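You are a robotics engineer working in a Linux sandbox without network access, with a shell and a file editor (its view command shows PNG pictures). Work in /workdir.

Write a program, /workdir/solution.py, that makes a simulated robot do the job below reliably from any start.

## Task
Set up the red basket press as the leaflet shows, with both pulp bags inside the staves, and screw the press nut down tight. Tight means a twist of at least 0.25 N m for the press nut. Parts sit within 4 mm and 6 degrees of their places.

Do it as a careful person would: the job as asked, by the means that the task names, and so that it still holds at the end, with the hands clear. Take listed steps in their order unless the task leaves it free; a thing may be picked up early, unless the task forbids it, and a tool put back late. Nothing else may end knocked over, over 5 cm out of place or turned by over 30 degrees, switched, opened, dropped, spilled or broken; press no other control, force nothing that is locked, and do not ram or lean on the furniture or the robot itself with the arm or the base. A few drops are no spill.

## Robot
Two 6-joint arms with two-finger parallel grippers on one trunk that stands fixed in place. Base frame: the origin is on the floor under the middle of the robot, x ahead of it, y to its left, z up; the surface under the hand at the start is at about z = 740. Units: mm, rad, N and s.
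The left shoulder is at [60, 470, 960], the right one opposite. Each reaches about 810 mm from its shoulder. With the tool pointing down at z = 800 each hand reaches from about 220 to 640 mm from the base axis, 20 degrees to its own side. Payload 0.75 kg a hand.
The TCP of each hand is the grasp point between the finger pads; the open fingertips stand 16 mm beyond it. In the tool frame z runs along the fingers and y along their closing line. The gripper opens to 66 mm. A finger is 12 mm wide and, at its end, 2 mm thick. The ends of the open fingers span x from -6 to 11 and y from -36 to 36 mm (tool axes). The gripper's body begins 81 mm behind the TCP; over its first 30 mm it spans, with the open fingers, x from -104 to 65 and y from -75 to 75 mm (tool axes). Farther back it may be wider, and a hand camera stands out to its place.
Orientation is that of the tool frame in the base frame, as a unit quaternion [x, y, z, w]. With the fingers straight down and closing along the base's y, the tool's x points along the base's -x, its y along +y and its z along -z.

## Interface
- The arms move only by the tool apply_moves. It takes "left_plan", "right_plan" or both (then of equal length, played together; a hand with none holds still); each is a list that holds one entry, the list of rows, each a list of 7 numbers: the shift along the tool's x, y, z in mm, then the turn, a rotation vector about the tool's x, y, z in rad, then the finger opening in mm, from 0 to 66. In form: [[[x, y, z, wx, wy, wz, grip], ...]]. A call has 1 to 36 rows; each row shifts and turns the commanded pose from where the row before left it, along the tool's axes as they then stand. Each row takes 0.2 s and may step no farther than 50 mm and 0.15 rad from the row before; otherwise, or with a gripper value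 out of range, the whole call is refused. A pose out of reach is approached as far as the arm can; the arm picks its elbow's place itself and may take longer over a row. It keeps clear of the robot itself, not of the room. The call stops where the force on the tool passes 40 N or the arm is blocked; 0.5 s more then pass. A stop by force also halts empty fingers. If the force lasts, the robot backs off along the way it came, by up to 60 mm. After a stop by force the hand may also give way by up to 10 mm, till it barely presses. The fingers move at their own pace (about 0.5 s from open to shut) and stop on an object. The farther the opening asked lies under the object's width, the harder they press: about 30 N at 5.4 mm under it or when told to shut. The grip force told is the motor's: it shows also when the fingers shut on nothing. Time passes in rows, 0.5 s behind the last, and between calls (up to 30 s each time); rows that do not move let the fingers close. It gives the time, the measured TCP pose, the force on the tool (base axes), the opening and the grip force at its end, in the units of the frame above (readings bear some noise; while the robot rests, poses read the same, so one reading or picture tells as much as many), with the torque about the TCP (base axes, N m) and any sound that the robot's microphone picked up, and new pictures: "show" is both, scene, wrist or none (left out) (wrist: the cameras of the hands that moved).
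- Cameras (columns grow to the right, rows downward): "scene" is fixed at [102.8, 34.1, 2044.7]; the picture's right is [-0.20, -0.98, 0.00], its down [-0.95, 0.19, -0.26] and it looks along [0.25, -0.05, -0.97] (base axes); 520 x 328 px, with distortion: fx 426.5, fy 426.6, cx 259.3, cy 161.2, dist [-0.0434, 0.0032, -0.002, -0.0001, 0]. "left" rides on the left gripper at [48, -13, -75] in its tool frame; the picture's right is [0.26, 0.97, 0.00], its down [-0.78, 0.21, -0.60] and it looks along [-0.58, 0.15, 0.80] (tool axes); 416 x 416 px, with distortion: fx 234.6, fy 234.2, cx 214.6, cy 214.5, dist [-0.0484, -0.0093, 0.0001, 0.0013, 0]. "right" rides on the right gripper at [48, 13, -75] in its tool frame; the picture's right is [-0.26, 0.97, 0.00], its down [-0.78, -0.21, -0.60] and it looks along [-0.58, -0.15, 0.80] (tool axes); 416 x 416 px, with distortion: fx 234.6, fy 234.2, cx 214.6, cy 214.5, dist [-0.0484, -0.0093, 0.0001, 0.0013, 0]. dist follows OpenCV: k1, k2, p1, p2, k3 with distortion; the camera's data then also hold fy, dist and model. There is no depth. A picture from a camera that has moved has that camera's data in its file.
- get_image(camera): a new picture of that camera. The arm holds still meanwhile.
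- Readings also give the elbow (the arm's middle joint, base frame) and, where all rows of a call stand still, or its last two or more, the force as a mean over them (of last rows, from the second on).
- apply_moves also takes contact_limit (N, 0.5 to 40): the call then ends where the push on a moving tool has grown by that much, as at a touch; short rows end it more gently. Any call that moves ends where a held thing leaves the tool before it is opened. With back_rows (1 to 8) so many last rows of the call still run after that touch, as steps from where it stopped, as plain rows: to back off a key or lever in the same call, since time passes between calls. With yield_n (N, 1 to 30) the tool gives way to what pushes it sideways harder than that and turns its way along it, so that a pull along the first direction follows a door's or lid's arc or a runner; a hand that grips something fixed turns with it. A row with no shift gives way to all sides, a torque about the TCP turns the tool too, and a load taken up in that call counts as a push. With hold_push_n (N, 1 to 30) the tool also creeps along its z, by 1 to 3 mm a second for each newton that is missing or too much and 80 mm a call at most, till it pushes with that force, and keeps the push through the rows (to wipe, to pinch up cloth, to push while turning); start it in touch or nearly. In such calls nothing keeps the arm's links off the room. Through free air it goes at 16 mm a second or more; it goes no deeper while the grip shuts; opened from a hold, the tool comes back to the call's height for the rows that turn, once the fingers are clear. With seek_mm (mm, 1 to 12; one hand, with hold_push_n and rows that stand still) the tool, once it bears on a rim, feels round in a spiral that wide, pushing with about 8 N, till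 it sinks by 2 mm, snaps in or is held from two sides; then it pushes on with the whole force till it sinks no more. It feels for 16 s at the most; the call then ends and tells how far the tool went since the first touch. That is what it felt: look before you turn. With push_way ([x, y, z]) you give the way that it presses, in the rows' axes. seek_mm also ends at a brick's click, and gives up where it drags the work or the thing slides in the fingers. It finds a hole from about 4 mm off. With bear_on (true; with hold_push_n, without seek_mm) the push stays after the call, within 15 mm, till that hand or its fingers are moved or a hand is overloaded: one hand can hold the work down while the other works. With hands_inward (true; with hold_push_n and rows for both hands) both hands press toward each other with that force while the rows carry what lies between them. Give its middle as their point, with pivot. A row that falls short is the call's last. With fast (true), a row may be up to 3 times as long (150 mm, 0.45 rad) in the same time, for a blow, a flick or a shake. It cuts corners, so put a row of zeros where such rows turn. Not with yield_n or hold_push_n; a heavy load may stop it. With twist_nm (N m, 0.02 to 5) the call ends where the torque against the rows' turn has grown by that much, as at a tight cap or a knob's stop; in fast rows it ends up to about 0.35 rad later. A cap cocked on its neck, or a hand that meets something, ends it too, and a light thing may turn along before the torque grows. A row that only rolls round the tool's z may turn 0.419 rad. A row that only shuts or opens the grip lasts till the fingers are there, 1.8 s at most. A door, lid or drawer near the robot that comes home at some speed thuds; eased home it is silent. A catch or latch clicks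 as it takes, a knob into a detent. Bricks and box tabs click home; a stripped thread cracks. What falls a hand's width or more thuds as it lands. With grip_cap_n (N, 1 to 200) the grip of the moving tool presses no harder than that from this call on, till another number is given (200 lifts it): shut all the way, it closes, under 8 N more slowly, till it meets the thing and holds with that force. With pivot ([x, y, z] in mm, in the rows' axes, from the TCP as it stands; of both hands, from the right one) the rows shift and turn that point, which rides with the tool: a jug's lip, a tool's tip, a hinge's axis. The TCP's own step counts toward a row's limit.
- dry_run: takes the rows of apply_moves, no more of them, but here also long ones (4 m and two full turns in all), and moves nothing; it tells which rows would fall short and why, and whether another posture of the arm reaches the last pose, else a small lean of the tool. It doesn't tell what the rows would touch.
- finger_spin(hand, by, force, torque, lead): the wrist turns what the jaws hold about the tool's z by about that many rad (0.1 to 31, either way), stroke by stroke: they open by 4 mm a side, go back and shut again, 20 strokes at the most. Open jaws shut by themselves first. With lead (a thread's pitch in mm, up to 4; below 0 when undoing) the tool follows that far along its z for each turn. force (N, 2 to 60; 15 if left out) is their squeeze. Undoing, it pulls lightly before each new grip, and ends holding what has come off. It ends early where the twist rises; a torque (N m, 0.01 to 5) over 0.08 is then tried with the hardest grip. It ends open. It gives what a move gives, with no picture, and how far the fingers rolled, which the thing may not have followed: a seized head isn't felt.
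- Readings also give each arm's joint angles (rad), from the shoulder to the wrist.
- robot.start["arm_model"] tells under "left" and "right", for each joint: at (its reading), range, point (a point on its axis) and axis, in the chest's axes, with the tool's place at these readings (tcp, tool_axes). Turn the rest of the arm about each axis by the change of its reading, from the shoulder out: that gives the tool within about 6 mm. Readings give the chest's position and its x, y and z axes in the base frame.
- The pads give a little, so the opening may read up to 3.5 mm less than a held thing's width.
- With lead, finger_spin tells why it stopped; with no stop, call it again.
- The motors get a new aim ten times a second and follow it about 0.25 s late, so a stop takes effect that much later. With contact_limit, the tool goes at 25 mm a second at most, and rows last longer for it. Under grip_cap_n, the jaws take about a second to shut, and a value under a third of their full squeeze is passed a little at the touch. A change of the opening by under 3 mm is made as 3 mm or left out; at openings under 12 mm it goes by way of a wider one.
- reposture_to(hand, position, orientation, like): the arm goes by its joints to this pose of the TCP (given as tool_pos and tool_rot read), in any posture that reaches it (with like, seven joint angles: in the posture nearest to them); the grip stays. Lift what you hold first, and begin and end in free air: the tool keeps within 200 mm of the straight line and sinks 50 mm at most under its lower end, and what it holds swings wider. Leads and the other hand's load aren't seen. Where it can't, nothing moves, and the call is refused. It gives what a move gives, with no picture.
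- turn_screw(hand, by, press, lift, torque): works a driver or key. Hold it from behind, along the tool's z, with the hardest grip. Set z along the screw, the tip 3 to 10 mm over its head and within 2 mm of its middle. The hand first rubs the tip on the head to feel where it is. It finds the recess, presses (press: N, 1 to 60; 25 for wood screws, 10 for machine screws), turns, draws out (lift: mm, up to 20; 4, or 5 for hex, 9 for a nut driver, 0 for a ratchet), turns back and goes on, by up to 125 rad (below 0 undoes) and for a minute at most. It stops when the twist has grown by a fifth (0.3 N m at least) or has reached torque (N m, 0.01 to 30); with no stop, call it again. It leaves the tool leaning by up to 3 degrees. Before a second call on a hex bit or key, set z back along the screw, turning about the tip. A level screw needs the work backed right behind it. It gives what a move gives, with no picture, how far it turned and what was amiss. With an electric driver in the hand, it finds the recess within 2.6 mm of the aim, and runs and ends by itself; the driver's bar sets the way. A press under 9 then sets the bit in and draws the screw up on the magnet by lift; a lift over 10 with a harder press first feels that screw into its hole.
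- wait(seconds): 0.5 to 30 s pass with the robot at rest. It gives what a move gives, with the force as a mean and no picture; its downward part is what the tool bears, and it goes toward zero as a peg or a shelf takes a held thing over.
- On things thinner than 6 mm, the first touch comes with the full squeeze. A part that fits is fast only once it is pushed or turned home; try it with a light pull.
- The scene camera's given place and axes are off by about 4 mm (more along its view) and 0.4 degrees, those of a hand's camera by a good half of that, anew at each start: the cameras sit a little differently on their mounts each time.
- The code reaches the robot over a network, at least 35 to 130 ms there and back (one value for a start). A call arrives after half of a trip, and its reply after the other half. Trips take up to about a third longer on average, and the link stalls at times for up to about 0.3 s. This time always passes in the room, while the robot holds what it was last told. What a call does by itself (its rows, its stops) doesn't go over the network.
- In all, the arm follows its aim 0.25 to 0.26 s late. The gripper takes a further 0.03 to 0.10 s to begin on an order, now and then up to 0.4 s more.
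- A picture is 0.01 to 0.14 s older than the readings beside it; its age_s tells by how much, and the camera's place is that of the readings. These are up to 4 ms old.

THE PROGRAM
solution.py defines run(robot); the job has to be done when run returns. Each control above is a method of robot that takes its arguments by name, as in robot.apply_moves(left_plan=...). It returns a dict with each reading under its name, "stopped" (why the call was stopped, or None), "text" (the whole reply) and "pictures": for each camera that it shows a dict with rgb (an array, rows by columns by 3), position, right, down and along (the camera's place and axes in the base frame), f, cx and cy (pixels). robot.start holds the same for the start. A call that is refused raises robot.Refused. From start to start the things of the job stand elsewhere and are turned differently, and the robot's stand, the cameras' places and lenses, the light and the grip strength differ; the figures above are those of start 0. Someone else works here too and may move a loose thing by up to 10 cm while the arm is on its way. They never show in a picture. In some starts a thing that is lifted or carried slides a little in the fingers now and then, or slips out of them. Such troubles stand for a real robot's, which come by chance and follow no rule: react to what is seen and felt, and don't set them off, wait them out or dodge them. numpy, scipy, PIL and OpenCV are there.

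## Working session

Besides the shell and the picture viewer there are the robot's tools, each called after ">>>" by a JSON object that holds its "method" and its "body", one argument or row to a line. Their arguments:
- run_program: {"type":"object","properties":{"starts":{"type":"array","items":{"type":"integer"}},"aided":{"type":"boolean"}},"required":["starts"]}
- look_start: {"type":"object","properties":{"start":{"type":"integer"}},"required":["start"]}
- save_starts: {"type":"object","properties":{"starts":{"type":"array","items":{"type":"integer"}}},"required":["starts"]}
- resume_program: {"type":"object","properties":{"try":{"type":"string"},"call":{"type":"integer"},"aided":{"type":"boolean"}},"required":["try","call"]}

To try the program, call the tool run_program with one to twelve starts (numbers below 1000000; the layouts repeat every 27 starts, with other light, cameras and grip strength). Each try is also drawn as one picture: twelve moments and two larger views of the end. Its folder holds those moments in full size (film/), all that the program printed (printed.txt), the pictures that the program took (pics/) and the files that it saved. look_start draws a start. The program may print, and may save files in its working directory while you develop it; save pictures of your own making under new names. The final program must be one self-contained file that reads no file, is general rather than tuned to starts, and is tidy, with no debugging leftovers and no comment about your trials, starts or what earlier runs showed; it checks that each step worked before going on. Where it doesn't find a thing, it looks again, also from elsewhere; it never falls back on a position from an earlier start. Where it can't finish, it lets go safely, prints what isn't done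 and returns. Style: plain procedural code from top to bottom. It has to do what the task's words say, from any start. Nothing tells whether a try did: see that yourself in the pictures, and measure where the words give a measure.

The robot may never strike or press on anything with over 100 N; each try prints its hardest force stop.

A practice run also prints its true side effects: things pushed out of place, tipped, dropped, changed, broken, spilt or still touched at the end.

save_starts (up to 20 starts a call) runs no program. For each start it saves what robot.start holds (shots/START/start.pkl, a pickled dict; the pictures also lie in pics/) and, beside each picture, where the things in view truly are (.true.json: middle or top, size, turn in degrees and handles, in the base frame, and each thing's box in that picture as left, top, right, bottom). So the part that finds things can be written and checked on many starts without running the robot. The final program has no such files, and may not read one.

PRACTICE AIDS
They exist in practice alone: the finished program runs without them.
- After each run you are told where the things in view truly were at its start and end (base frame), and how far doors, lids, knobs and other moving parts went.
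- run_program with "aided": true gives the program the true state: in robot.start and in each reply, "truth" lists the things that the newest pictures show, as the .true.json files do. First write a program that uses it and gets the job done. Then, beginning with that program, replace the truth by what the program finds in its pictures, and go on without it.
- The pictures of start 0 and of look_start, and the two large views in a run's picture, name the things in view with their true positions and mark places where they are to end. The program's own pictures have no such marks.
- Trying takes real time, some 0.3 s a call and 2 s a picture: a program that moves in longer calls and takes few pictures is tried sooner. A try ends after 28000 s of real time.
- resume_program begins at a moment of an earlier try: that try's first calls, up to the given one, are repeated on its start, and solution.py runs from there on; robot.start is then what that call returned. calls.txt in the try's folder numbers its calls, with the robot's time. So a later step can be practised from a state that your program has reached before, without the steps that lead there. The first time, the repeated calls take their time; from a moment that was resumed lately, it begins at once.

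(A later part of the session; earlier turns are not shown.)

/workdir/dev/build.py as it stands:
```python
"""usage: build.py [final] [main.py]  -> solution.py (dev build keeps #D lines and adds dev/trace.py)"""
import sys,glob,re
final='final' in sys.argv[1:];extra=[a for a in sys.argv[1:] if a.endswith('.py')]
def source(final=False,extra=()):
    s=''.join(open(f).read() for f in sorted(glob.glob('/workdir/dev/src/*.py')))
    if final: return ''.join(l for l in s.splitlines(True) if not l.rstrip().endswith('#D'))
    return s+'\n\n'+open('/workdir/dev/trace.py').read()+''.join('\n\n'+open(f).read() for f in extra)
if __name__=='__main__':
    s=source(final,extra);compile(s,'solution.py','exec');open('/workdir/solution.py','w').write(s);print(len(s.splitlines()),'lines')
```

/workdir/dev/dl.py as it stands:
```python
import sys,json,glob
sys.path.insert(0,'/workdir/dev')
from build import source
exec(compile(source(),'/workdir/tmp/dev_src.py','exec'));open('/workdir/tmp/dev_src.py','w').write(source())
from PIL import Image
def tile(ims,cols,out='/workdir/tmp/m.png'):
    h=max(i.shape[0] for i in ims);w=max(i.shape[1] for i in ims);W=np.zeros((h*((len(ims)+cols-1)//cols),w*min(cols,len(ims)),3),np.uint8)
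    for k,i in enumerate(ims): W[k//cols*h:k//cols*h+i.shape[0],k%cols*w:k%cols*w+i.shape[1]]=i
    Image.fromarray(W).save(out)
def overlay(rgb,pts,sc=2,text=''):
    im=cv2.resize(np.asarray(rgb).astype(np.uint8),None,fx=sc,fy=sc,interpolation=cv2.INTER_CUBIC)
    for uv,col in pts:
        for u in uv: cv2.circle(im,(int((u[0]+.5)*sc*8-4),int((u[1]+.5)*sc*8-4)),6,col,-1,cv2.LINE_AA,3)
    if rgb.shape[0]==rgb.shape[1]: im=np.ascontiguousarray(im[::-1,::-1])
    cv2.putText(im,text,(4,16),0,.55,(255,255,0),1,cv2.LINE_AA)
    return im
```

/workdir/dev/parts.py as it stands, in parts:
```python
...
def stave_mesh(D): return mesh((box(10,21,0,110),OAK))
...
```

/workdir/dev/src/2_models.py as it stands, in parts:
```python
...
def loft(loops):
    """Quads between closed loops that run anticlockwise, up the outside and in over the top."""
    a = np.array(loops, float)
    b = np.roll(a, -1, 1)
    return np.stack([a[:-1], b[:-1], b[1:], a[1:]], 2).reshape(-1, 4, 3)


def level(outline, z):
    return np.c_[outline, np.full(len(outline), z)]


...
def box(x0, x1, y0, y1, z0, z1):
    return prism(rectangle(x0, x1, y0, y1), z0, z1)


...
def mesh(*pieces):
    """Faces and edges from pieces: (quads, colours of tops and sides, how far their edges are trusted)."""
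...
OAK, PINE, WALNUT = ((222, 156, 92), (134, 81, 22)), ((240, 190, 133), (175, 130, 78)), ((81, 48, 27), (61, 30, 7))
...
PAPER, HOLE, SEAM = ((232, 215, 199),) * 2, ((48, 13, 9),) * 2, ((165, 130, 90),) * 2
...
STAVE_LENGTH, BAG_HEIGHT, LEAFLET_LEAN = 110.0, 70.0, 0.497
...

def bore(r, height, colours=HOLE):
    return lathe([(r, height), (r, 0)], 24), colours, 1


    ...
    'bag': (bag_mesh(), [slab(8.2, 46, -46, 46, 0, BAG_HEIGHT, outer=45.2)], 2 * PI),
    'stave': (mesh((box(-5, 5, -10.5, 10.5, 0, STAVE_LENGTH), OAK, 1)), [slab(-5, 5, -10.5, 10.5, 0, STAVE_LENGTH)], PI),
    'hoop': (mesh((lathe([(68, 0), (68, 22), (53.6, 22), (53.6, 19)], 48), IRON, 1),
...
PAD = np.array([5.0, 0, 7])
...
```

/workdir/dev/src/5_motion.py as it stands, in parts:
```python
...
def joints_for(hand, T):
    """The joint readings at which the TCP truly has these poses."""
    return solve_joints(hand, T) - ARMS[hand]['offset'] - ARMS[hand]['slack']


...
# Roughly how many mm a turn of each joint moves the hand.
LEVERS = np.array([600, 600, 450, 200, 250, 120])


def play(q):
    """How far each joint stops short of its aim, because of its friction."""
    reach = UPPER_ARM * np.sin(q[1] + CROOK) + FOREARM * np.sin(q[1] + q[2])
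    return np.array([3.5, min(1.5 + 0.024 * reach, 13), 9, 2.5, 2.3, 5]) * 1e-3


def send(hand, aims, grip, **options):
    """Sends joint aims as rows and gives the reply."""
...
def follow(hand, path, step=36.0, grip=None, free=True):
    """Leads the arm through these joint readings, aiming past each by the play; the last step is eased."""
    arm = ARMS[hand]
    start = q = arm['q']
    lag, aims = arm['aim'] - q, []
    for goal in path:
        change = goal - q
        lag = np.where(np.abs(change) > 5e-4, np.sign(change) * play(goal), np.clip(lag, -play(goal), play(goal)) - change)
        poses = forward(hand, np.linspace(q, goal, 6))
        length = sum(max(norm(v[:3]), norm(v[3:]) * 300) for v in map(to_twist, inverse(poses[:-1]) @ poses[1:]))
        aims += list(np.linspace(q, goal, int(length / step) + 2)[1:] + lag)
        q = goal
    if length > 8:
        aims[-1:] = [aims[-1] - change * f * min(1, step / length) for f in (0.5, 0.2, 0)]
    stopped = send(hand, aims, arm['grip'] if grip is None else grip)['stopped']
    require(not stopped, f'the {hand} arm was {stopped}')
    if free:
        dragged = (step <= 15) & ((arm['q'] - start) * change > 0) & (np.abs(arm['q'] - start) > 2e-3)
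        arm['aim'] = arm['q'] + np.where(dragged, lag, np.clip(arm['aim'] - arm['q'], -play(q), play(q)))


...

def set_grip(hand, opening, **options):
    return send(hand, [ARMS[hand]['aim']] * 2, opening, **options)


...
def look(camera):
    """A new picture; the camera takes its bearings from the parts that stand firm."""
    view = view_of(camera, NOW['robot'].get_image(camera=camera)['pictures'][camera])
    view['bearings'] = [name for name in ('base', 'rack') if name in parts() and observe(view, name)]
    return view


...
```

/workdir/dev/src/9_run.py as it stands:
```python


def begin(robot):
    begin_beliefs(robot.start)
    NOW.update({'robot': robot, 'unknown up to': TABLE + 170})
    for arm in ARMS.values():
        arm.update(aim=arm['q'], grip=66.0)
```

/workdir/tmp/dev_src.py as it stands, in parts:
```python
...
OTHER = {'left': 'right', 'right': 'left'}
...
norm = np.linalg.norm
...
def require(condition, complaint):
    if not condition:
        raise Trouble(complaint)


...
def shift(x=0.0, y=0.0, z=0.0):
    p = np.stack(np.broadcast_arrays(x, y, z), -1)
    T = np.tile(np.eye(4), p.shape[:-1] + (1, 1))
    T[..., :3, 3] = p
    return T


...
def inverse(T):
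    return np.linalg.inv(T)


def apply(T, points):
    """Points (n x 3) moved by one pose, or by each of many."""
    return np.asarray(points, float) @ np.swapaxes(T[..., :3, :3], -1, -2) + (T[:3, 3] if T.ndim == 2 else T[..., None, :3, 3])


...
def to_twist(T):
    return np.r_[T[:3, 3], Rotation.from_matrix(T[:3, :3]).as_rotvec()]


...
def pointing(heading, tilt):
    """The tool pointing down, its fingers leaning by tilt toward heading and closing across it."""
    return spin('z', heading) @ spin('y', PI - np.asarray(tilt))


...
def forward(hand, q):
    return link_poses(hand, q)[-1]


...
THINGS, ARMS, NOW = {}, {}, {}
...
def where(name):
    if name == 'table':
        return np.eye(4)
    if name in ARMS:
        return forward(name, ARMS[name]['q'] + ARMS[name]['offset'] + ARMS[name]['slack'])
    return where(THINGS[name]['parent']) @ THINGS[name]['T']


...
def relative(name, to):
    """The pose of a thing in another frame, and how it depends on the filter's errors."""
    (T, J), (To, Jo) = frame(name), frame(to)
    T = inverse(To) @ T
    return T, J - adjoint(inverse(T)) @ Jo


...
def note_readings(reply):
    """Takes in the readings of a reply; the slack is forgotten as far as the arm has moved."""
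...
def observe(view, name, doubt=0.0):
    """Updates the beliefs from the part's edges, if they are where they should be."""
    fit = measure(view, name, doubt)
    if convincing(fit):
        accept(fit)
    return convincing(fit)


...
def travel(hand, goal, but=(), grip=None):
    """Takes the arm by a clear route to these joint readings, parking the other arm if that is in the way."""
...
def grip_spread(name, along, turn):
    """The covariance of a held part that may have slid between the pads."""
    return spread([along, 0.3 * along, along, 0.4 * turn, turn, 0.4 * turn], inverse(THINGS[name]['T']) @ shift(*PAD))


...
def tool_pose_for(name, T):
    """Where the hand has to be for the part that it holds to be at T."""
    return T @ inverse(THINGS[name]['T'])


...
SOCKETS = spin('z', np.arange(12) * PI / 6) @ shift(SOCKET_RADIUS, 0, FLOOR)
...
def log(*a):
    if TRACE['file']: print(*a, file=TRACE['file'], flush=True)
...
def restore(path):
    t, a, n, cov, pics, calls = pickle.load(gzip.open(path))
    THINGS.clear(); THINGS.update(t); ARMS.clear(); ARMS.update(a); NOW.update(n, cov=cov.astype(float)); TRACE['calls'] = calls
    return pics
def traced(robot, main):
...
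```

View /workdir/tmp/m.png

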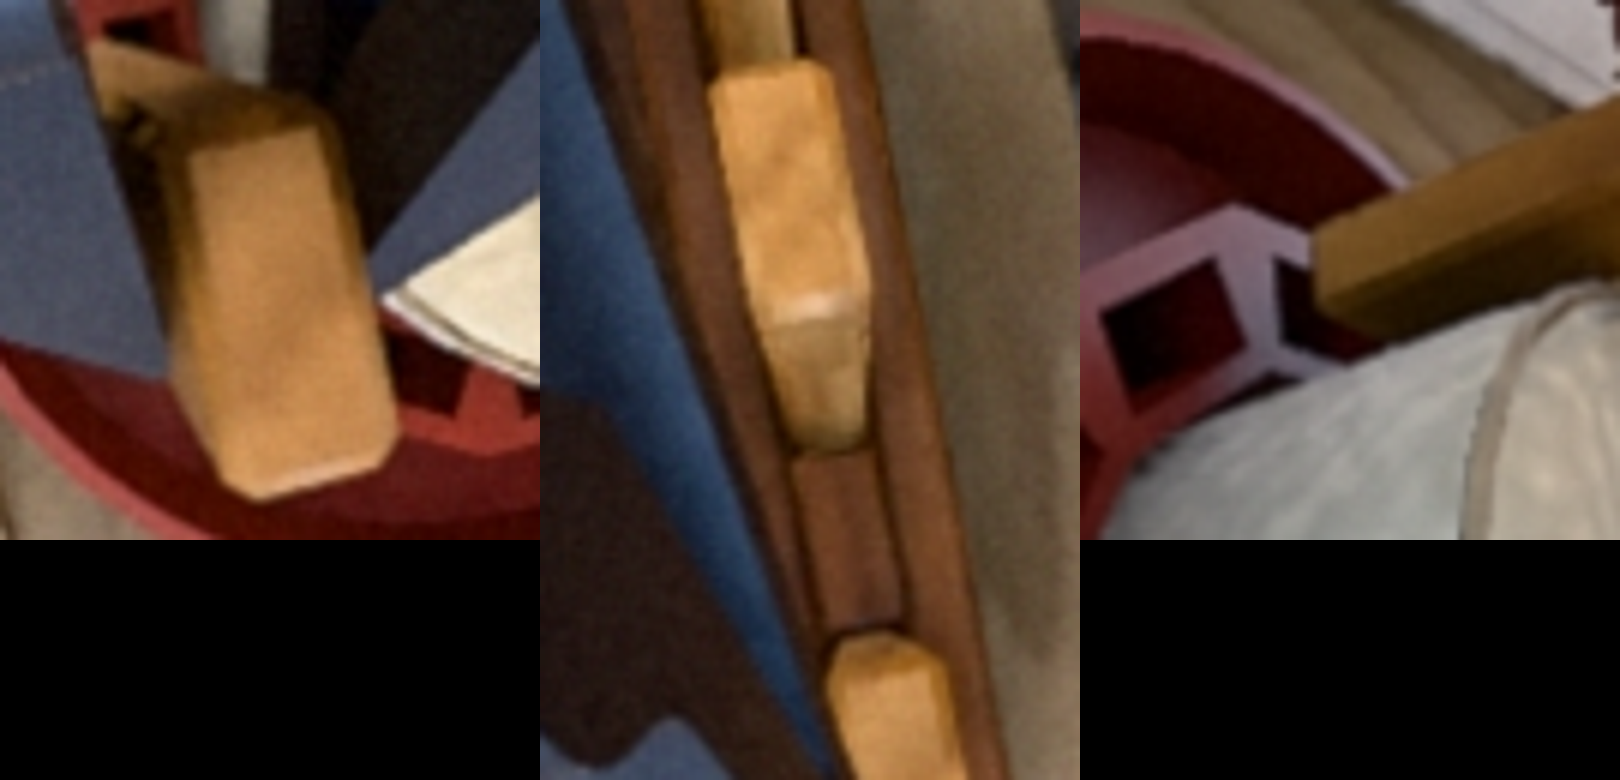

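```bash
cd /workdir; cat dev/pf.py; python - <<'E'
import re
p='dev/src/2_models.py'; s=open(p).read()
s=s.replace('''def bore(r, height, colours=HOLE):''','''def stave_mesh():
    def outline(x, y, bevel):
        half = np.array([[x, y - bevel], [x - bevel, y], [bevel - x, y], [-x, y - bevel]])
        return np.r_[half, -half]
    end, full = outline(4, 9.5, 0.3), outline(5, 10.5, 1)
    return mesh((loft([level(0 * end, 0), level(end, 0), level(full, 1.5), level(full, STAVE_LENGTH - 1.5),
                       level(end, STAVE_LENGTH), level(0 * end, STAVE_LENGTH)]), OAK, 1))


def bore(r, height, colours=HOLE):''')
s=s.replace("(mesh((box(-5, 5, -10.5, 10.5, 0, STAVE_LENGTH), OAK, 1)), [slab","(stave_mesh(), [slab")
open(p,'w').write(s)
p='dev/src/5_motion.py'; s=open(p).read()
s=s.replace('''def set_grip(hand''','''def come_down(hand, T, point=PAD, within=0.4, tries=4, rise=8.0):
    """Puts a point of the tool frame where the pose T has it. The hand comes from above, every joint from the same
    side each time, so that the miss repeats and can be taken off the aim. Gives the last miss."""
    arm = ARMS[hand]
    path = joints_for(hand, shift(z=np.linspace(rise, 0, 4)) @ T)
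    if arm['sense'] is None:
        arm['sense'] = np.where(path[-1] >= path[-2], 1, -1)
        lag = arm['sense'] * play(path[-1])
    else:
        lag = arm['aim'] - arm['q']
    sense = arm['sense']
    back = path[0] - sense * (2 * play(path[0]) + np.maximum(RUN_UP - sense * (path[-1] - path[0]), 0))
    for attempt in range(tries):
        stopped = send(hand, np.r_[[back, back], path, path[-1:]] + lag, arm['grip'])['stopped']
        require(not stopped, f'the {hand} arm was {stopped}')
        miss = apply(T, point) - apply(where(hand), point)
        log('   down', hand, attempt, miss, (path[-1] - arm['q']) * 1000)  #D
        if norm(miss * [1, 1, 0.4]) < within and norm(to_twist(inverse(T) @ where(hand))[3:]) < 0.015:
            break
        lag = lag + path[-1] - arm['q']
    return miss


def sink(hand, depth, step=3.0):
    """Carries a descent on by this much. Gives how far the hand was held back."""
    arm, start = ARMS[hand], where(hand)
    path = joints_for(hand, shift(z=-np.linspace(0, depth, int(depth / step) + 2)) @ start)
    send(hand, np.r_[path[1:], path[-1:]] + arm['aim'] - path[0], arm['grip'])
    return apply(where(hand), PAD)[2] - apply(start, PAD)[2] + depth


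def set_grip(hand''')
s=s.replace('''LEVERS = np.array([600, 600, 450, 200, 250, 120])
''','''LEVERS = np.array([600, 600, 450, 200, 250, 120])
RUN_UP = np.array([3, 6, 6, 6, 4, 8]) * 1e-3
''')
s=s.replace('''    start = q = arm['q']
    lag, aims''','''    start = q = arm['q']
    arm['sense'] = None
    lag, aims''')
open(p,'w').write(s)
p='dev/src/9_run.py'; s=open(p).read()
s=s.replace("arm.update(aim=arm['q'], grip=66.0)","arm.update(aim=arm['q'], grip=66.0, sense=None)")
open(p,'w').write(s)
E
cat > dev/m4.py <<'E'
def resume(robot, path):
    restore(path); NOW.update(robot=robot); note_readings(robot.start)
    for a in ARMS.values(): a.setdefault('sense', None)
def state(tag):
    k, name, turn = NOW['job']; v = to_twist(inverse(where('base') @ SOCKETS[k]) @ where(name) @ inverse(turn))
    H = relative(name, 'base')[1]
    log('== ', tag, (v * [1, 1, 1, 57.3, 57.3, 57.3]).round(1), 'sd', np.sqrt(np.diag(H @ NOW['cov'] @ H.T)) * [1, 1, 1, 57.3, 57.3, 57.3])
def main(robot):
    resume(robot, '/workdir/runs/013_start1/ck/hover0090.gz')
    k, name, turn = NOW['job']; hand = THINGS[name]['parent']; goal = lambda o: where('base') @ SOCKETS[k] @ shift(*o) @ turn
    state('start')
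    def down(o, **k): come_down(hand, tool_pose_for(name, goal(o)), THINGS[name]['T'][:3, 3], **k); state('down')
    down((0, 0, 31), within=0.1, tries=5)
    observe(look(OTHER[hand]), name, grip_spread(name, 1, .02)); state('seen')
    down((0, 0, 30), within=0.3)
    observe(look(OTHER[hand]), name); state('seen')
    down((0, 0, 30), within=0.3)
    log(sink(hand, 10)); state('sunk')
    observe(look(OTHER[hand]), name); state('seen')
def run(robot): traced(robot, main)
E
python dev/build.py dev/m4.py
```

```text
exec(open('/workdir/dev/dl.py').read())
def load_view(run,c):
    run=glob.glob('/workdir/runs/'+run+'*')[0];lg,fits=pickle.load(open(run+'/calls.pkl','rb'))
    calls=[k for k,n,_,r in lg if n=='get_image'];files=[f for f in sorted(glob.glob(run+'/pics/*.png'),key=lambda f:int(f.split('/')[-1].split('_')[0])) if not f.split('/')[-1].startswith('000_')][-len(calls):]
    pics=restore(run+'/ck/pic%04d.gz'%c);name=list(pics)[0]
    return view_of(name,dict(pics[name],rgb=np.array(Image.open(files[calls.index(c)]).convert('RGB'))))
def case(run,c,name,T=None,sd=(2,2,2,.02,.02,.03)):
    v=load_view(run,c);[observe(v,n) for n in ('base','rack') if n in parts()];v.update(camera=where('camera '+v['name']),arms=arm_quads())
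    return dict(v=v,T=where(name) if T is None else T,cov=spread(sd),others=backdrop(v,shape_of(name)[1]))
def score(cases,shape,keep=False):
    out=[]
    for c in cases:
        f=fit_edges(c['v'],shape,c['T'],c['cov']*(1 if keep else .08),c['others'])
        out.append(0 if f is None else f['match'])
        if keep and f: c['T']=c['T']@from_twist(f['twist']);c['fit']=f
    return np.array(out)
def tune(cases,make,P,steps,rounds=3):
    for r in range(rounds):
        best=score(cases,make(**P),True);print(r,best,P,flush=True);best=score(cases,make(**P)).mean()
        for k,d in steps.items():
            for sg in (1,-1):
                n=0
                while n<4:
                    Q=dict(P,**{k:round(P[k]+sg*d*(1 if r<rounds-1 else .5),3)});s=score(cases,make(**Q)).mean()
                    if s<=best: break
                    best,P,n=s,Q,n+1
                if n: break
    print(score(cases,make(**P),True),P);return P
def show(cases,w=200,sc=2.6,cols=3):
    ims=[]
    for c in cases:
        uv=c['fit']['uv'];off=np.clip((uv.min(0)+uv.max(0))/2-w/2,0,416-w).astype(int)
        ims.append(overlay(c['v']['rgb'][off[1]:off[1]+w,off[0]:off[0]+w],[(uv-off,(0,255,0))],sc))
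    tile(ims,cols)
1525 lines
```

>>> {"method": "resume_program", "body": {
  "try": "runs/013_start1",
  "call": 90
}}

```text
start 1: the program ran to its end; ended at 218 s after 17 calls; force stops 0; side effects: bp stave0 is still touched; picture: runs/015_start1/film.png
truly, at the start (base frame, mm): oak stave middle [329.0, 205.0, 803.0], turned -94.0 degrees; oak stave middle [325.0, 155.0, 803.0], turned -94.0 degrees; oak stave middle [321.0, 105.0, 803.0], turned -94.0 degrees; oak stave middle [395.0, 200.0, 803.0], turned -94.0 degrees; oak stave middle [391.0, 150.0, 803.0], turned -94.0 degrees; oak stave middle [387.0, 100.0, 803.0], turned -94.0 degrees; oak stave middle [460.0, 195.0, 803.0], turned -94.0 degrees; oak stave middle [456.0, 145.0, 803.0], turned -94.0 degrees; oak stave middle [453.0, 95.0, 803.0], turned -94.0 degrees; oak stave middle [526.0, 190.0, 803.0], turned -94.0 degrees; oak stave middle [522.0, 140.0, 803.0], turned -94.0 degrees; oak stave middle [518.0, 90.0, 803.0], turned -94.0 degrees; pulp bag middle [352.0, -37.0, 775.0], turned 169.0 degrees; pulp bag middle [397.0, -171.0, 775.0], turned -94.0 degrees; iron hoop middle [511.0, -324.0, 751.0], turned -97.0 degrees; pressing plate middle [361.0, -298.0, 765.0], turned 69.0 degrees
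truly, at the end (base frame, mm): oak stave middle [575.0, -96.0, 852.0], turned -90.0 degrees; oak stave middle [325.0, 155.0, 803.0], turned -94.0 degrees; oak stave middle [321.0, 105.0, 803.0], turned -94.0 degrees; oak stave middle [395.0, 200.0, 803.0], turned -94.0 degrees; oak stave middle [391.0, 150.0, 803.0], turned -94.0 degrees; oak stave middle [387.0, 100.0, 803.0], turned -94.0 degrees; oak stave middle [460.0, 195.0, 803.0], turned -94.0 degrees; oak stave middle [456.0, 145.0, 803.0], turned -94.0 degrees; oak stave middle [453.0, 95.0, 803.0], turned -94.0 degrees; oak stave middle [526.0, 190.0, 803.0], turned -94.0 degrees; oak stave middle [522.0, 140.0, 803.0], turned -94.0 degrees; oak stave middle [518.0, 90.0, 803.0], turned -94.0 degrees; pulp bag middle [494.0, -101.0, 805.0], turned 89.0 degrees; pulp bag middle [545.0, -97.0, 805.0], turned -89.0 degrees; iron hoop middle [511.0, -324.0, 751.0], turned -97.0 degrees; pressing plate middle [361.0, -298.0, 765.0], turned 69.0 degrees
```

```bash
cd /workdir; cat runs/015_start1/log.txt | cut -c1-200; python dev/ov.py 015 -s 4 -c 3 -z stave -w 130
```

```text
==  start [ 4.  -4.1 32.8 -2.1 -1.2  1.2] sd [0.62 1.2  0.83 0.66 0.43 0.71]
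   move#91 right 7 lag [ 2.1  3.2  8.4  4.7 -0.1 -8.8] at [ 569.5 -111.5  893.5] F [ 1.  -0.3  1.2] gap 9.1  
   down right 0 [1.69 0.37 6.44] [-1.37 -9.79 -0.62  2.16  2.17 -3.8 ]
   move#92 right 7 lag [ 1.7  9.1 -9.6  7.1  4.5 -8.6] at [ 567.8 -113.   897.1] F [-1.3 -1.2  0.1] gap 9.1  
   down right 1 [3.09 1.96 2.83] [ -0.43   5.93 -18.     2.43   4.61   0.25]
   move#93 right 7 lag [ 1.6  5.4  0.3  5.  -1.2 -8.1] at [ 570.7 -110.7  901.3] F [-2.9 -1.4  0.2] gap 9.1  
   down right 2 [-0.57 -1.35 -1.38] [-0.08 -3.78  9.95 -2.08 -5.7   0.48]
   move#94 right 7 lag [  2.9   0.    3.5   8.7   1.6 -12.7] at [ 571.6 -112.6  897.4] F [2.3 1.3 0.8] gap 9.1  
   down right 3 [-1.21  1.25  2.59] [ 1.24 -5.34  3.13  3.73  2.82 -4.59]
   move#95 right 7 lag [ 4.6  6.9 -5.  -0.7  7.  -6.2] at [ 570.4 -111.8  902.5] F [ 1.  -0.6  0.6] gap 9.1  
   down right 4 [-0.53 -0.76 -2.66] [ 1.76  6.84 -8.46 -9.41  5.4   6.41]
==  down [ 0.5  0.8 33.7  0.5 -0.2 -0.2] sd [0.87 1.27 0.92 0.66 0.45 0.71]
  picture #96 ['left']
   fit left base n=187 sh=0.21 m=0.62 s=1.5 [-0.03 -0.19  0.32 -0.02 -0.04  0.03] 
   fit left rack None
   fit left stave 2 n=68 sh=0.20 m=0.77 s=1.9 [-0.15  1.27  0.83  0.79 -0.01 -0.82] 
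==  seen [ 0.4  2.1 34.5  1.3 -0.1 -1. ] sd [0.73 1.48 1.   0.91 0.47 0.72]
   move#97 right 7 lag [ 2.9  3.3  0.5 -0.7  1.9 -3.4] at [ 569.6 -110.3  898.2] F [ 0.7 -0.4  1.3] gap 9.1  
   down right 0 [ 0.84 -1.17  0.32] [-1.73 -3.53  5.53 -0.04 -5.15  2.8 ]
   move#98 right 7 lag [ 3.3  3.9 -5.1  1.8  0.6 -2.9] at [ 569.2 -112.5  896.6] F [-2.9 -1.1  1.2] gap 9.1  
   down right 1 [1.54 1.42 1.93] [ 0.41  0.6  -5.65  2.48 -1.21  0.58]
   move#99 right 7 lag [ 5.6  4.2 -1.   2.5  1.4 -5.6] at [ 572.2 -112.4  900. ] F [1.3 0.  0.7] gap 9.1  
   down right 2 [-2.13  0.78 -1.51] [ 2.3   0.27  4.12  0.75  0.8  -2.73]
   move#100 right 7 lag [ 5.9  5.1  3.  -0.1  0.2 -7. ] at [ 571.  -111.   900.7] F [0.4 0.9 0.6] gap 9.1  
   down right 3 [-0.78 -0.9  -2.27] [ 0.34  0.89  4.   -2.57 -1.27 -1.36]
==  down [ 0.8  0.9 32.3  0.2 -0.1 -0.1] sd [0.86 1.5  1.05 0.91 0.48 0.73]
  picture #101 ['left']
   fit left base n=189 sh=0.21 m=0.60 s=0.8 [-0.02 -0.05  0.2  -0.01 -0.02  0.05] 
   fit left rack None
   fit left stave 2 n=68 sh=0.20 m=0.78 s=0.6 [-0.4   0.39  0.33  0.25  0.2  -0.28] 
==  seen [ 0.4  1.4 32.5  0.5  0.1 -0.3] sd [0.7  1.41 0.98 0.87 0.43 0.66]
   move#102 right 7 lag [ 6.1  7.7 -1.6 -1.2  0.3 -2.9] at [ 569.7 -111.6  898.5] F [1.  0.4 1.8] gap 9.1  
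   down right 0 [ 0.66  0.21 -0.18] [ 0.14  2.64 -4.6  -1.11  0.09  4.02]
   move#103 right 7 lag [ 5.8  7.4 -0.2  3.8 -2.3 -8.3] at [ 570.2 -111.9  898. ] F [1.3 0.4 1.5] gap 9.1  
   down right 1 [0.46 0.92 0.4 ] [-0.24 -0.3   1.44  5.01 -2.58 -5.34]
   move#104 right 7 lag [  5.5  10.1 -12.7  -2.2   9.5  -3. ] at [ 570.2 -111.2  896.6] F [ 0.4 -0.1  1.6] gap 9.1  
   down right 2 [ 0.08 -0.56  1.7 ] [ -0.31   2.67 -12.52  -6.02  11.84   5.27]
   move#105 right 7 lag [  5.2  10.2 -10.5  -1.7   7.4   3.6] at [ 570.3 -111.2  899.1] F [-0.9 -0.3  0.4] gap 9.1  
   down right 3 [-0.36 -0.27 -0.75] [-0.31  0.14  2.19  0.5  -2.16  6.59]
==  down [ 0.4  0.3 30.7  0.  -0.3  0.4] sd [0.79 1.43 1.01 0.87 0.44 0.67]
   move#106 right 5 lag [ 4.8 12.5 -8.3 -1.7  5.6  2.3] at [ 570.4 -110.8  891.2] F [0.7 0.4 0.9] gap 9.1  
2.1014739903785085
==  sunk [ 0.7  0.8 22.8  0.1 -0.4  0.4] sd [0.82 1.44 1.03 0.87 0.44 0.67]
  picture #107 ['left']
   fit left base n=184 sh=0.20 m=0.57 s=2.0 [ 0.24  0.11  0.06 -0.01 -0.    0.04] 
   fit left rack None
   fit left stave 2 n=63 sh=0.20 m=0.74 s=0.3 [-0.06  0.37  0.11  0.14  0.1  -0.01] 
==  seen [ 0.5  1.1 22.9  0.2 -0.3  0.4] sd [0.68 1.4  1.   0.85 0.42 0.63]
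END calls 107 real 30 cpu 1
CHECKPOINT end 107
```

View /workdir/tmp/m.png

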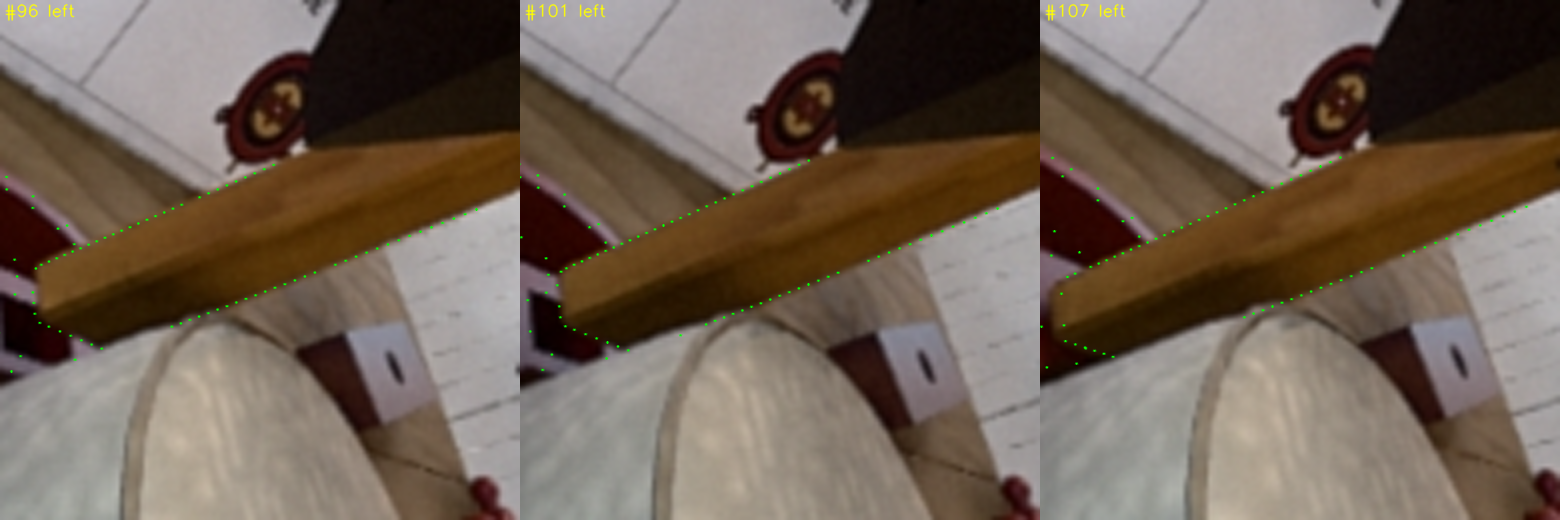

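```bash
cd /workdir; cat > dev/m5.py <<'E'
def resume(robot, path):
    restore(path); NOW.update(robot=robot); note_readings(robot.start)
    for a in ARMS.values(): a.setdefault('sense', None)
def main(robot):
    resume(robot, '/workdir/runs/013_start1/ck/bags0069.gz')
    hand = 'right'; arm = ARMS[hand]
    travel(hand, joints_for(hand, shift(440, -230, 940) @ pointing(1.2, 0.5)))
    T0 = forward(hand, arm['q']); q0 = arm['q']; log('q0', q0); C = [T0.copy()]
    def go(tag, steps):
        rows = []
        for v in steps:
            new = C[0].copy(); new[:3, 3] += v[:3]
            if len(v) > 3: new[:3, :3] = Rotation.from_rotvec(np.array(v[3:]) * 1e-3).as_matrix() @ new[:3, :3]
            rows.append([*map(float, to_twist(inverse(C[0]) @ new)), 40.0]); C[0] = new
        t = NOW['reply']['t']; r = robot.apply_moves(right_plan=[rows]); note_readings(r); T = forward(hand, arm['q'])
        log(tag, 'dt %.1f' % (r['t'] - t), 'dp', (T[:3, 3] - T0[:3, 3]).round(1), 'dr', (Rotation.from_matrix(T[:3, :3] @ T0[:3, :3].T).as_rotvec() * 1e3).round(1), 'dq', ((arm['q'] - q0) * 1e3).round(1), 'F', r['right_ft_force'])
    Z = (0, 0, 0)
    for i in range(5): go('A', [(0, 0, 20), Z] + [(0, 0, -5)] * 4 + [Z])
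    for i in range(5): go('A2', [(5, 5, 20, 30, 30, 30), Z, (-5, -5, 0, -30, -30, -30), Z] + [(0, 0, -5)] * 4 + [Z])
    for i in range(8): go('A3', [(5, 5, 20, 30, 30, 30), Z, (-5 + .3, -5, 0, -30, -30, -30), Z] + [(0, 0, -5)] * 4 + [Z])
    for i in range(8): go('A4', [(5, 5, 20, 30, 30, 30), Z, (-5, -5, 0, -30 + 2, -30, -30), Z] + [(0, 0, -5)] * 4 + [Z])
    for i in range(12): go('Bz', [(0, 0, -.3), Z])
    go('pre', [(0, 0, 0, 0, 0, -30)])
    for i in range(14): go('Br', [(0, 0, 0, 0, 0, -2), Z])
    for i in range(8): go('Brz', [(0, 0, -3, 0, 0, -2), Z])
def run(robot): traced(robot, main)
E
python dev/build.py dev/m5.py
```

```text
1531 lines
```

>>> {"method": "resume_program", "body": {
  "try": "runs/013_start1",
  "call": 69
}}

```text
start 1: the program ran to its end; ended at 232 s after 62 calls; force stops 0; side effects: none; picture: runs/016_start1/film.png
truly, at the start (base frame, mm): oak stave middle [329.0, 205.0, 803.0], turned -94.0 degrees; oak stave middle [325.0, 155.0, 803.0], turned -94.0 degrees; oak stave middle [321.0, 105.0, 803.0], turned -94.0 degrees; oak stave middle [395.0, 200.0, 803.0], turned -94.0 degrees; oak stave middle [391.0, 150.0, 803.0], turned -94.0 degrees; oak stave middle [387.0, 100.0, 803.0], turned -94.0 degrees; oak stave middle [460.0, 195.0, 803.0], turned -94.0 degrees; oak stave middle [456.0, 145.0, 803.0], turned -94.0 degrees; oak stave middle [453.0, 95.0, 803.0], turned -94.0 degrees; oak stave middle [526.0, 190.0, 803.0], turned -94.0 degrees; oak stave middle [522.0, 140.0, 803.0], turned -94.0 degrees; oak stave middle [518.0, 90.0, 803.0], turned -94.0 degrees; pulp bag middle [352.0, -37.0, 775.0], turned 169.0 degrees; pulp bag middle [397.0, -171.0, 775.0], turned -94.0 degrees;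 iron hoop middle [511.0, -324.0, 751.0], turned -97.0 degrees; pressing plate middle [361.0, -298.0, 765.0], turned 69.0 degrees
truly, at the end (base frame, mm): oak stave middle [329.0, 205.0, 803.0], turned -94.0 degrees; oak stave middle [325.0, 155.0, 803.0], turned -94.0 degrees; oak stave middle [321.0, 105.0, 803.0], turned -94.0 degrees; oak stave middle [387.0, 100.0, 803.0], turned -94.0 degrees; oak stave middle [460.0, 195.0, 803.0], turned -94.0 degrees; oak stave middle [456.0, 145.0, 803.0], turned -94.0 degrees; oak stave middle [526.0, 190.0, 803.0], turned -94.0 degrees; oak stave middle [522.0, 140.0, 803.0], turned -94.0 degrees; oak stave middle [518.0, 90.0, 803.0], turned -94.0 degrees; pulp bag middle [494.0, -101.0, 805.0], turned 89.0 degrees; pulp bag middle [547.0, -97.0, 805.0], turned -88.0 degrees; iron hoop middle [511.0, -324.0, 751.0], turned -97.0 degrees; pressing plate middle [361.0, -298.0, 765.0], turned 69.0 degrees; pressing block middle [636.0, -402.0, 752.0], turned -75.0 degrees; thrust washer middle [440.0, -487.0, 760.0], turned -95.0 degrees; press nut middle [577.0, -504.0, 751.0], turned 171.0 degrees
```

```bash
cd /workdir; cat runs/016_start1/log.txt | cut -c1-170 | sed 's/  */ /g'
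```

```text
 travel right 1 [ 0.42 0.16 1.86 0.48 0.76 -0.98]
 move#70 right 7 lag [-23.8 4.9 5.1 -17.5 -3.7 14.6] at [ 433.2 -219.8 946.8] F [ 1.8 1.3 -0.3] gap 44.8 
q0 [ 0.45 0.14 1.87 0.5 0.76 -0.99]
A dt 2.1 dp [-0.6 -1. 8.6] dr [ 10.4 -10.4 -14.1] dq [ -0.9 -22.5 4.4 -1.3 -1. 15.6] F [1.1, 0.1, 1.0]
A dt 2.0 dp [ 0.6 -1.5 8. ] dr [ 8.8 -11.4 -14.6] dq [ -2.6 -19.5 2.1 -2.8 -1.7 14.6] F [-1.0, -0.1, 1.0]
A dt 2.1 dp [ 1.1 -1.3 8.4] dr [ 8.8 -11.4 -14.6] dq [ -2.7 -18.4 -0.8 -3.6 -0. 15.7] F [0.2, 0.6, 0.0]
A dt 2.0 dp [ 0.6 -1.6 7.5] dr [ 7.5 -9.3 -15.3] dq [ -2.5 -18.1 1.3 -4.4 -0.4 17. ] F [0.2, 0.4, 0.2]
A dt 2.1 dp [ 0.2 -2. 8. ] dr [ 10.4 -10.4 -14.1] dq [ -4.3 -20.8 4.3 1. -0.9 10.6] F [-0.1, 1.2, 2.1]
A2 dt 2.4 dp [ 2.2 -5. 7.9] dr [ 6.3 -10.1 -17.4] dq [-11.6 -19.2 1.1 -3.8 3.4 10.4] F [0.9, -0.2, 1.1]
A2 dt 2.5 dp [ 2.4 -4.9 8. ] dr [ 9.6 -9.6 -21.5] dq [-12.1 -19.6 2.3 -0.3 0.8 11.6] F [1.3, 0.6, 1.7]
A2 dt 2.4 dp [ 2.9 -4.7 7.9] dr [ 8.5 -8. -21.3] dq [-12.1 -17.1 -1.4 -2. 3.6 13.5] F [0.0, -0.1, 0.8]
A2 dt 2.5 dp [ 2.8 -4.7 7. ] dr [ 6.4 -9.3 -20.1] dq [-11.2 -16.2 0.2 -3.7 0.8 12.6] F [-0.3, 0.3, 2.0]
A2 dt 2.4 dp [ 3.3 -5.1 7.4] dr [ 10.6 -11.2 -21.8] dq [-13.7 -17.4 2.1 2.5 -2. 7.3] F [0.0, 0.3, 1.4]
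A3 dt 2.5 dp [ 2.6 -4.7 7.7] dr [ 9. -12.3 -22.3] dq [-10.9 -19.6 3.6 -1.6 -3.4 12.4] F [0.3, 0.0, 1.3]
A3 dt 2.4 dp [ 3. -4.6 6.5] dr [ 11.6 -6.7 -17.7] dq [-14.3 -13.8 0.1 7.2 2.5 1.7] F [-0.4, -0.4, 1.4]
A3 dt 2.5 dp [ 2.9 -4.5 6.4] dr [ 10. -7.7 -18.1] dq [-13. -14.2 0.6 4.1 1. 4.5] F [0.3, 0.4, 1.2]
A3 dt 2.4 dp [ 2.5 -4.9 6.6] dr [ 6.4 -9.3 -20.1] dq [-11.3 -16.8 2.4 -2.8 -0.6 11.3] F [1.1, 0.2, 1.2]
A3 dt 2.5 dp [ 3.3 -4.5 7. ] dr [ 13.8 -9.2 -20.9] dq [-14.1 -15.4 1.6 8.6 -1.6 2.9] F [-0.1, -0.4, 1.7]
A3 dt 2.4 dp [ 3. -4.8 7. ] dr [ 10.1 -7. -20.8] dq [-13.5 -15.4 -0.1 2.6 2.3 8.5] F [0.2, -0.5, 1.5]
A3 dt 2.5 dp [ 3.2 -4.3 6.6] dr [ 12.1 -10.9 -18.7] dq [-12.9 -15. 2.2 6.8 -3.3 1.8] F [0.1, 0.4, 1.5]
A3 dt 2.4 dp [ 4.1 -4.4 6.5] dr [ 4.8 -10.4 -20.5] dq [-10.9 -12. -4.1 -6.4 -0.1 14.3] F [1.2, 0.1, 1.1]
A4 dt 2.5 dp [ 2.9 -4.7 5.8] dr [ 12.1 -10.9 -18.7] dq [-13.6 -15.2 5.5 8.6 -5.6 -1.1] F [-0.1, 0.4, 1.6]
A4 dt 2.6 dp [ 4.1 -5. 7.5] dr [ 15.3 -10.5 -22.8] dq [-16.2 -15.6 0.8 10. -2.1 1.8] F [-0.4, 0.6, 1.1]
A4 dt 2.5 dp [ 3.8 -4.8 6.8] dr [ 13.4 -4.9 -19.9] dq [-16.3 -12.2 -2.9 9. 4.8 2.2] F [-0.1, 0.4, 1.2]
A4 dt 2.4 dp [ 4.3 -4.2 7.1] dr [ 17.7 -14.2 -22.4] dq [-14.8 -15.1 3. 14. -8.6 -2.4] F [0.1, 0.5, 0.8]
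A4 dt 2.4 dp [ 3.9 -3.7 5.6] dr [ 22. -7.6 -17.3] dq [-17.3 -10.2 2.3 25.8 -3.8 -14.7] F [0.0, 0.3, 1.1]
A4 dt 2.5 dp [ 4.7 -4.4 6. ] dr [ 20.7 -7.1 -23.1] dq [-18.2 -10.3 0.4 21. -3.6 -6.5] F [1.0, 0.5, 1.9]
A4 dt 2.5 dp [ 4.6 -4.7 5.6] dr [ 20.9 -12.1 -21.5] dq [-18.3 -12.1 5.2 23.3 -9.9 -13. ] F [1.1, 1.5, 1.1]
A4 dt 2.4 dp [ 3.5 -4.1 5.3] dr [ 26.1 -9.5 -19.1] dq [-18.8 -12.8 8.7 33.4 -9.6 -21.3] F [0.8, -0.6, 0.7]
Bz dt 1.0 dp [ 3.3 -4.1 5. ] dr [ 26.1 -9.5 -19.1] dq [-18.6 -12.9 10. 33.9 -10.7 -21.9] F [0.6, -0.1, 1.4]
Bz dt 1.1 dp [ 3.2 -4.1 4.8] dr [ 26.1 -9.5 -19.1] dq [-18.5 -12.9 10.7 34.3 -11.4 -22.3] F [0.3, 0.0, 1.1]
Bz dt 1.1 dp [ 3.4 -3.9 4.2] dr [ 26.1 -9.5 -19.1] dq [-18.2 -11.3 10.7 35.1 -12.9 -23.2] F [0.1, 0.7, 0.8]
Bz dt 1.0 dp [ 3.3 -3.8 4. ] dr [ 26.1 -9.5 -19.1] dq [-17.8 -11.1 11.3 35.3 -13.6 -23.3] F [0.4, 0.6, 1.3]
Bz dt 1.0 dp [ 3.5 -3.8 3.3] dr [ 26.1 -9.5 -19.1] dq [-18.1 -9.6 11.8 36.5 -15.3 -25.1] F [0.3, 0.2, 1.3]
Bz dt 1.1 dp [ 3.4 -3.8 3.1] dr [ 26.1 -9.5 -19.1] dq [-17.9 -9.6 12.5 36.9 -15.9 -25.5] F [1.0, 0.7, 1.0]
Bz dt 1.0 dp [ 3.2 -3.7 2.9] dr [ 26.1 -9.5 -19.1] dq [-17.5 -9.8 13.4 37.1 -16.8 -25.6] F [-0.2, 0.8, 1.2]
Bz dt 1.1 dp [ 3. -3.7 2.9] dr [ 23.1 -8.4 -20.3] dq [-16. -9.9 12.4 31.2 -15.6 -18.7] F [0.0, 0.0, 0.6]
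Bz dt 1.0 dp [ 3.2 -3.5 1.8] dr [ 23.1 -8.4 -20.3] dq [-15.7 -7.6 13.2 32.9 -18.5 -20.8] F [-0.7, 0.2, 1.3]
Bz dt 1.1 dp [ 3.1 -3.5 1.6] dr [ 23.1 -8.4 -20.3] dq [-15.6 -7.5 14. 33.2 -19.2 -21.2] F [0.0, 1.1, 1.2]
Bz dt 1.0 dp [ 3. -3.5 1.4] dr [ 23.1 -8.4 -20.3] dq [-15.5 -7.5 14.7 33.6 -19.9 -21.7] F [0.0, -0.4, 1.2]
Bz dt 1.1 dp [ 3.6 -3.1 1.3] dr [ 27.1 -11.1 -19.4] dq [-16.5 -6.4 15.4 40.9 -23.6 -29.7] F [1.0, 0.2, 0.6]
pre dt 0.9 dp [ 3.8 -3.2 -1.6] dr [ 21. -10.5 -43.5] dq [ -9.2 -5.9 23.1 23.5 -43.2 6. ] F [2.1, 0.1, -0.2]
Br dt 1.1 dp [ 3.7 -3.3 -1.8] dr [ 18.8 -9.6 -45.3] dq [ -8.2 -5.8 22.8 19. -43.1 11.7] F [1.5, 0.0, -0.1]
Br dt 1.0 dp [ 3.6 -3.3 -2. ] dr [ 20. -8.9 -43.2] dq [ -9.2 -5.2 23. 22.6 -42. 6.8] F [0.3, 0.1, 0.0]
Br dt 1.0 dp [ 3.4 -3.2 -2.1] dr [ 20.6 -7.9 -47.5] dq [ -8.2 -5.9 24.4 21.7 -44.1 12.4] F [1.0, 0.7, 0.4]
Br dt 1.1 dp [ 3.4 -3.2 -2.2] dr [ 21.2 -5.2 -46.8] dq [ -9.2 -4.7 22.9 23.3 -40.8 11.2] F [0.7, -0.7, 1.1]
Br dt 1.0 dp [ 3.2 -3.2 -2.3] dr [ 21.2 -5.2 -46.8] dq [ -9. -5.1 23.8 23.5 -41.4 11.1] F [1.3, 1.5, 0.7]
Br dt 1.1 dp [ 3.9 -3.4 -2.3] dr [ 22.7 -8.2 -53.7] dq [ -8.7 -6. 26.1 23. -48.6 16.1] F [1.3, -0.1, 0.0]
Br dt 1.0 dp [ 3.9 -3.4 -2.4] dr [ 22.7 -8.2 -53.7] dq [ -8.7 -5.9 26.3 23.2 -48.9 15.8] F [2.4, 0.1, 0.6]
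Br dt 1.1 dp [ 4.1 -3.9 -3.1] dr [ 22. -6.7 -63.8] dq [ -7.9 -6.2 28.8 18.7 -54.1 28.3] F [2.5, 0.4, -0.1]
Br dt 1.0 dp [ 3.9 -3.9 -3.2] dr [ 22. -6.7 -63.8] dq [ -7.7 -6.6 29.7 18.9 -54.7 28.2] F [1.4, -0.4, 0.0]
Br dt 1.1 dp [ 3.7 -3.9 -3.3] dr [ 22. -6.7 -63.8] dq [ -7.4 -7. 30.6 19.1 -55.2 28.1] F [0.9, 0.9, 0.1]
Br dt 1.0 dp [ 3.6 -3.9 -3.4] dr [ 22. -6.7 -63.8] dq [ -7.3 -7.1 31.2 19.3 -55.7 27.9] F [1.9, 0.4, -0.6]
Br dt 1.1 dp [ 3.7 -4.3 -4.1] dr [ 20.1 -4.3 -70.9] dq [ -6.5 -6.6 32. 13.9 -57.8 39. ] F [2.2, -0.1, 0.4]
Br dt 1.0 dp [ 3.5 -4.4 -4.3] dr [ 21.8 -3.3 -70.4] dq [ -7.5 -6.6 33.1 17.7 -57.6 35.3] F [0.4, 0.1, 0.1]
Br dt 1.1 dp [ 3.4 -4.4 -4.3] dr [ 21.8 -3.3 -70.4] dq [ -7.4 -6.9 33.5 17.7 -57.7 35.4] F [1.5, 0.0, -1.0]
Brz dt 1.0 dp [ 4.1 -4.4 -4.6] dr [ 20.2 -6. -75.9] dq [ -5.7 -6.4 33.9 12.2 -63.6 43.8] F [1.6, -0.7, 1.1]
Brz dt 1.1 dp [ 3.8 -4.7 -6.3] dr [ 24.3 -7.9 -77.7] dq [ -7. -6.4 42.1 22.8 -73.4 33.5] F [0.0, 0.6, 1.6]
Brz dt 1.0 dp [ 3.6 -4.7 -7.9] dr [ 26.4 -8.2 -83.9] dq [ -6.1 -5.9 48.3 26.6 -82.9 34.9] F [-0.1, -0.7, 0.3]
Brz dt 1.1 dp [ 4.3 -4.3 -10. ] dr [ 26.6 -7.5 -86.6] dq [ -5.5 -0.6 48.7 29. -88.7 34.3] F [0.3, 0.5, 1.0]
Brz dt 1.0 dp [ 4.4 -4.2 -12.3] dr [ 26.7 -6.7 -89.2] dq [ -5. 3.2 52.1 32.3 -95.6 32.6] F [0.8, 0.2, 1.4]
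Brz dt 1.0 dp [ 3.9 -3.3 -15.9] dr [ 24.4 -11.2 -87.8] dq [ -0.6 7.5 59.6 34.5 -110.7 26.9] F [1.2, 0.2, 0.7]
Brz dt 1.1 dp [ 4. -3.7 -18.8] dr [ 24.7 -9.7 -93. ] dq [ -0.9 11.6 64.9 39. -119.6 25.5] F [1.0, 0.7, 2.1]
Brz dt 1.0 dp [ 4.3 -3.3 -21.2] dr [ 22.6 -8.1 -97.5] dq [ 1.2 16.7 65.8 36.7 -125.9 31.4] F [1.0, 0.7, 1.7]
END calls 131 real 63 cpu 0
CHECKPOINT end 131
```

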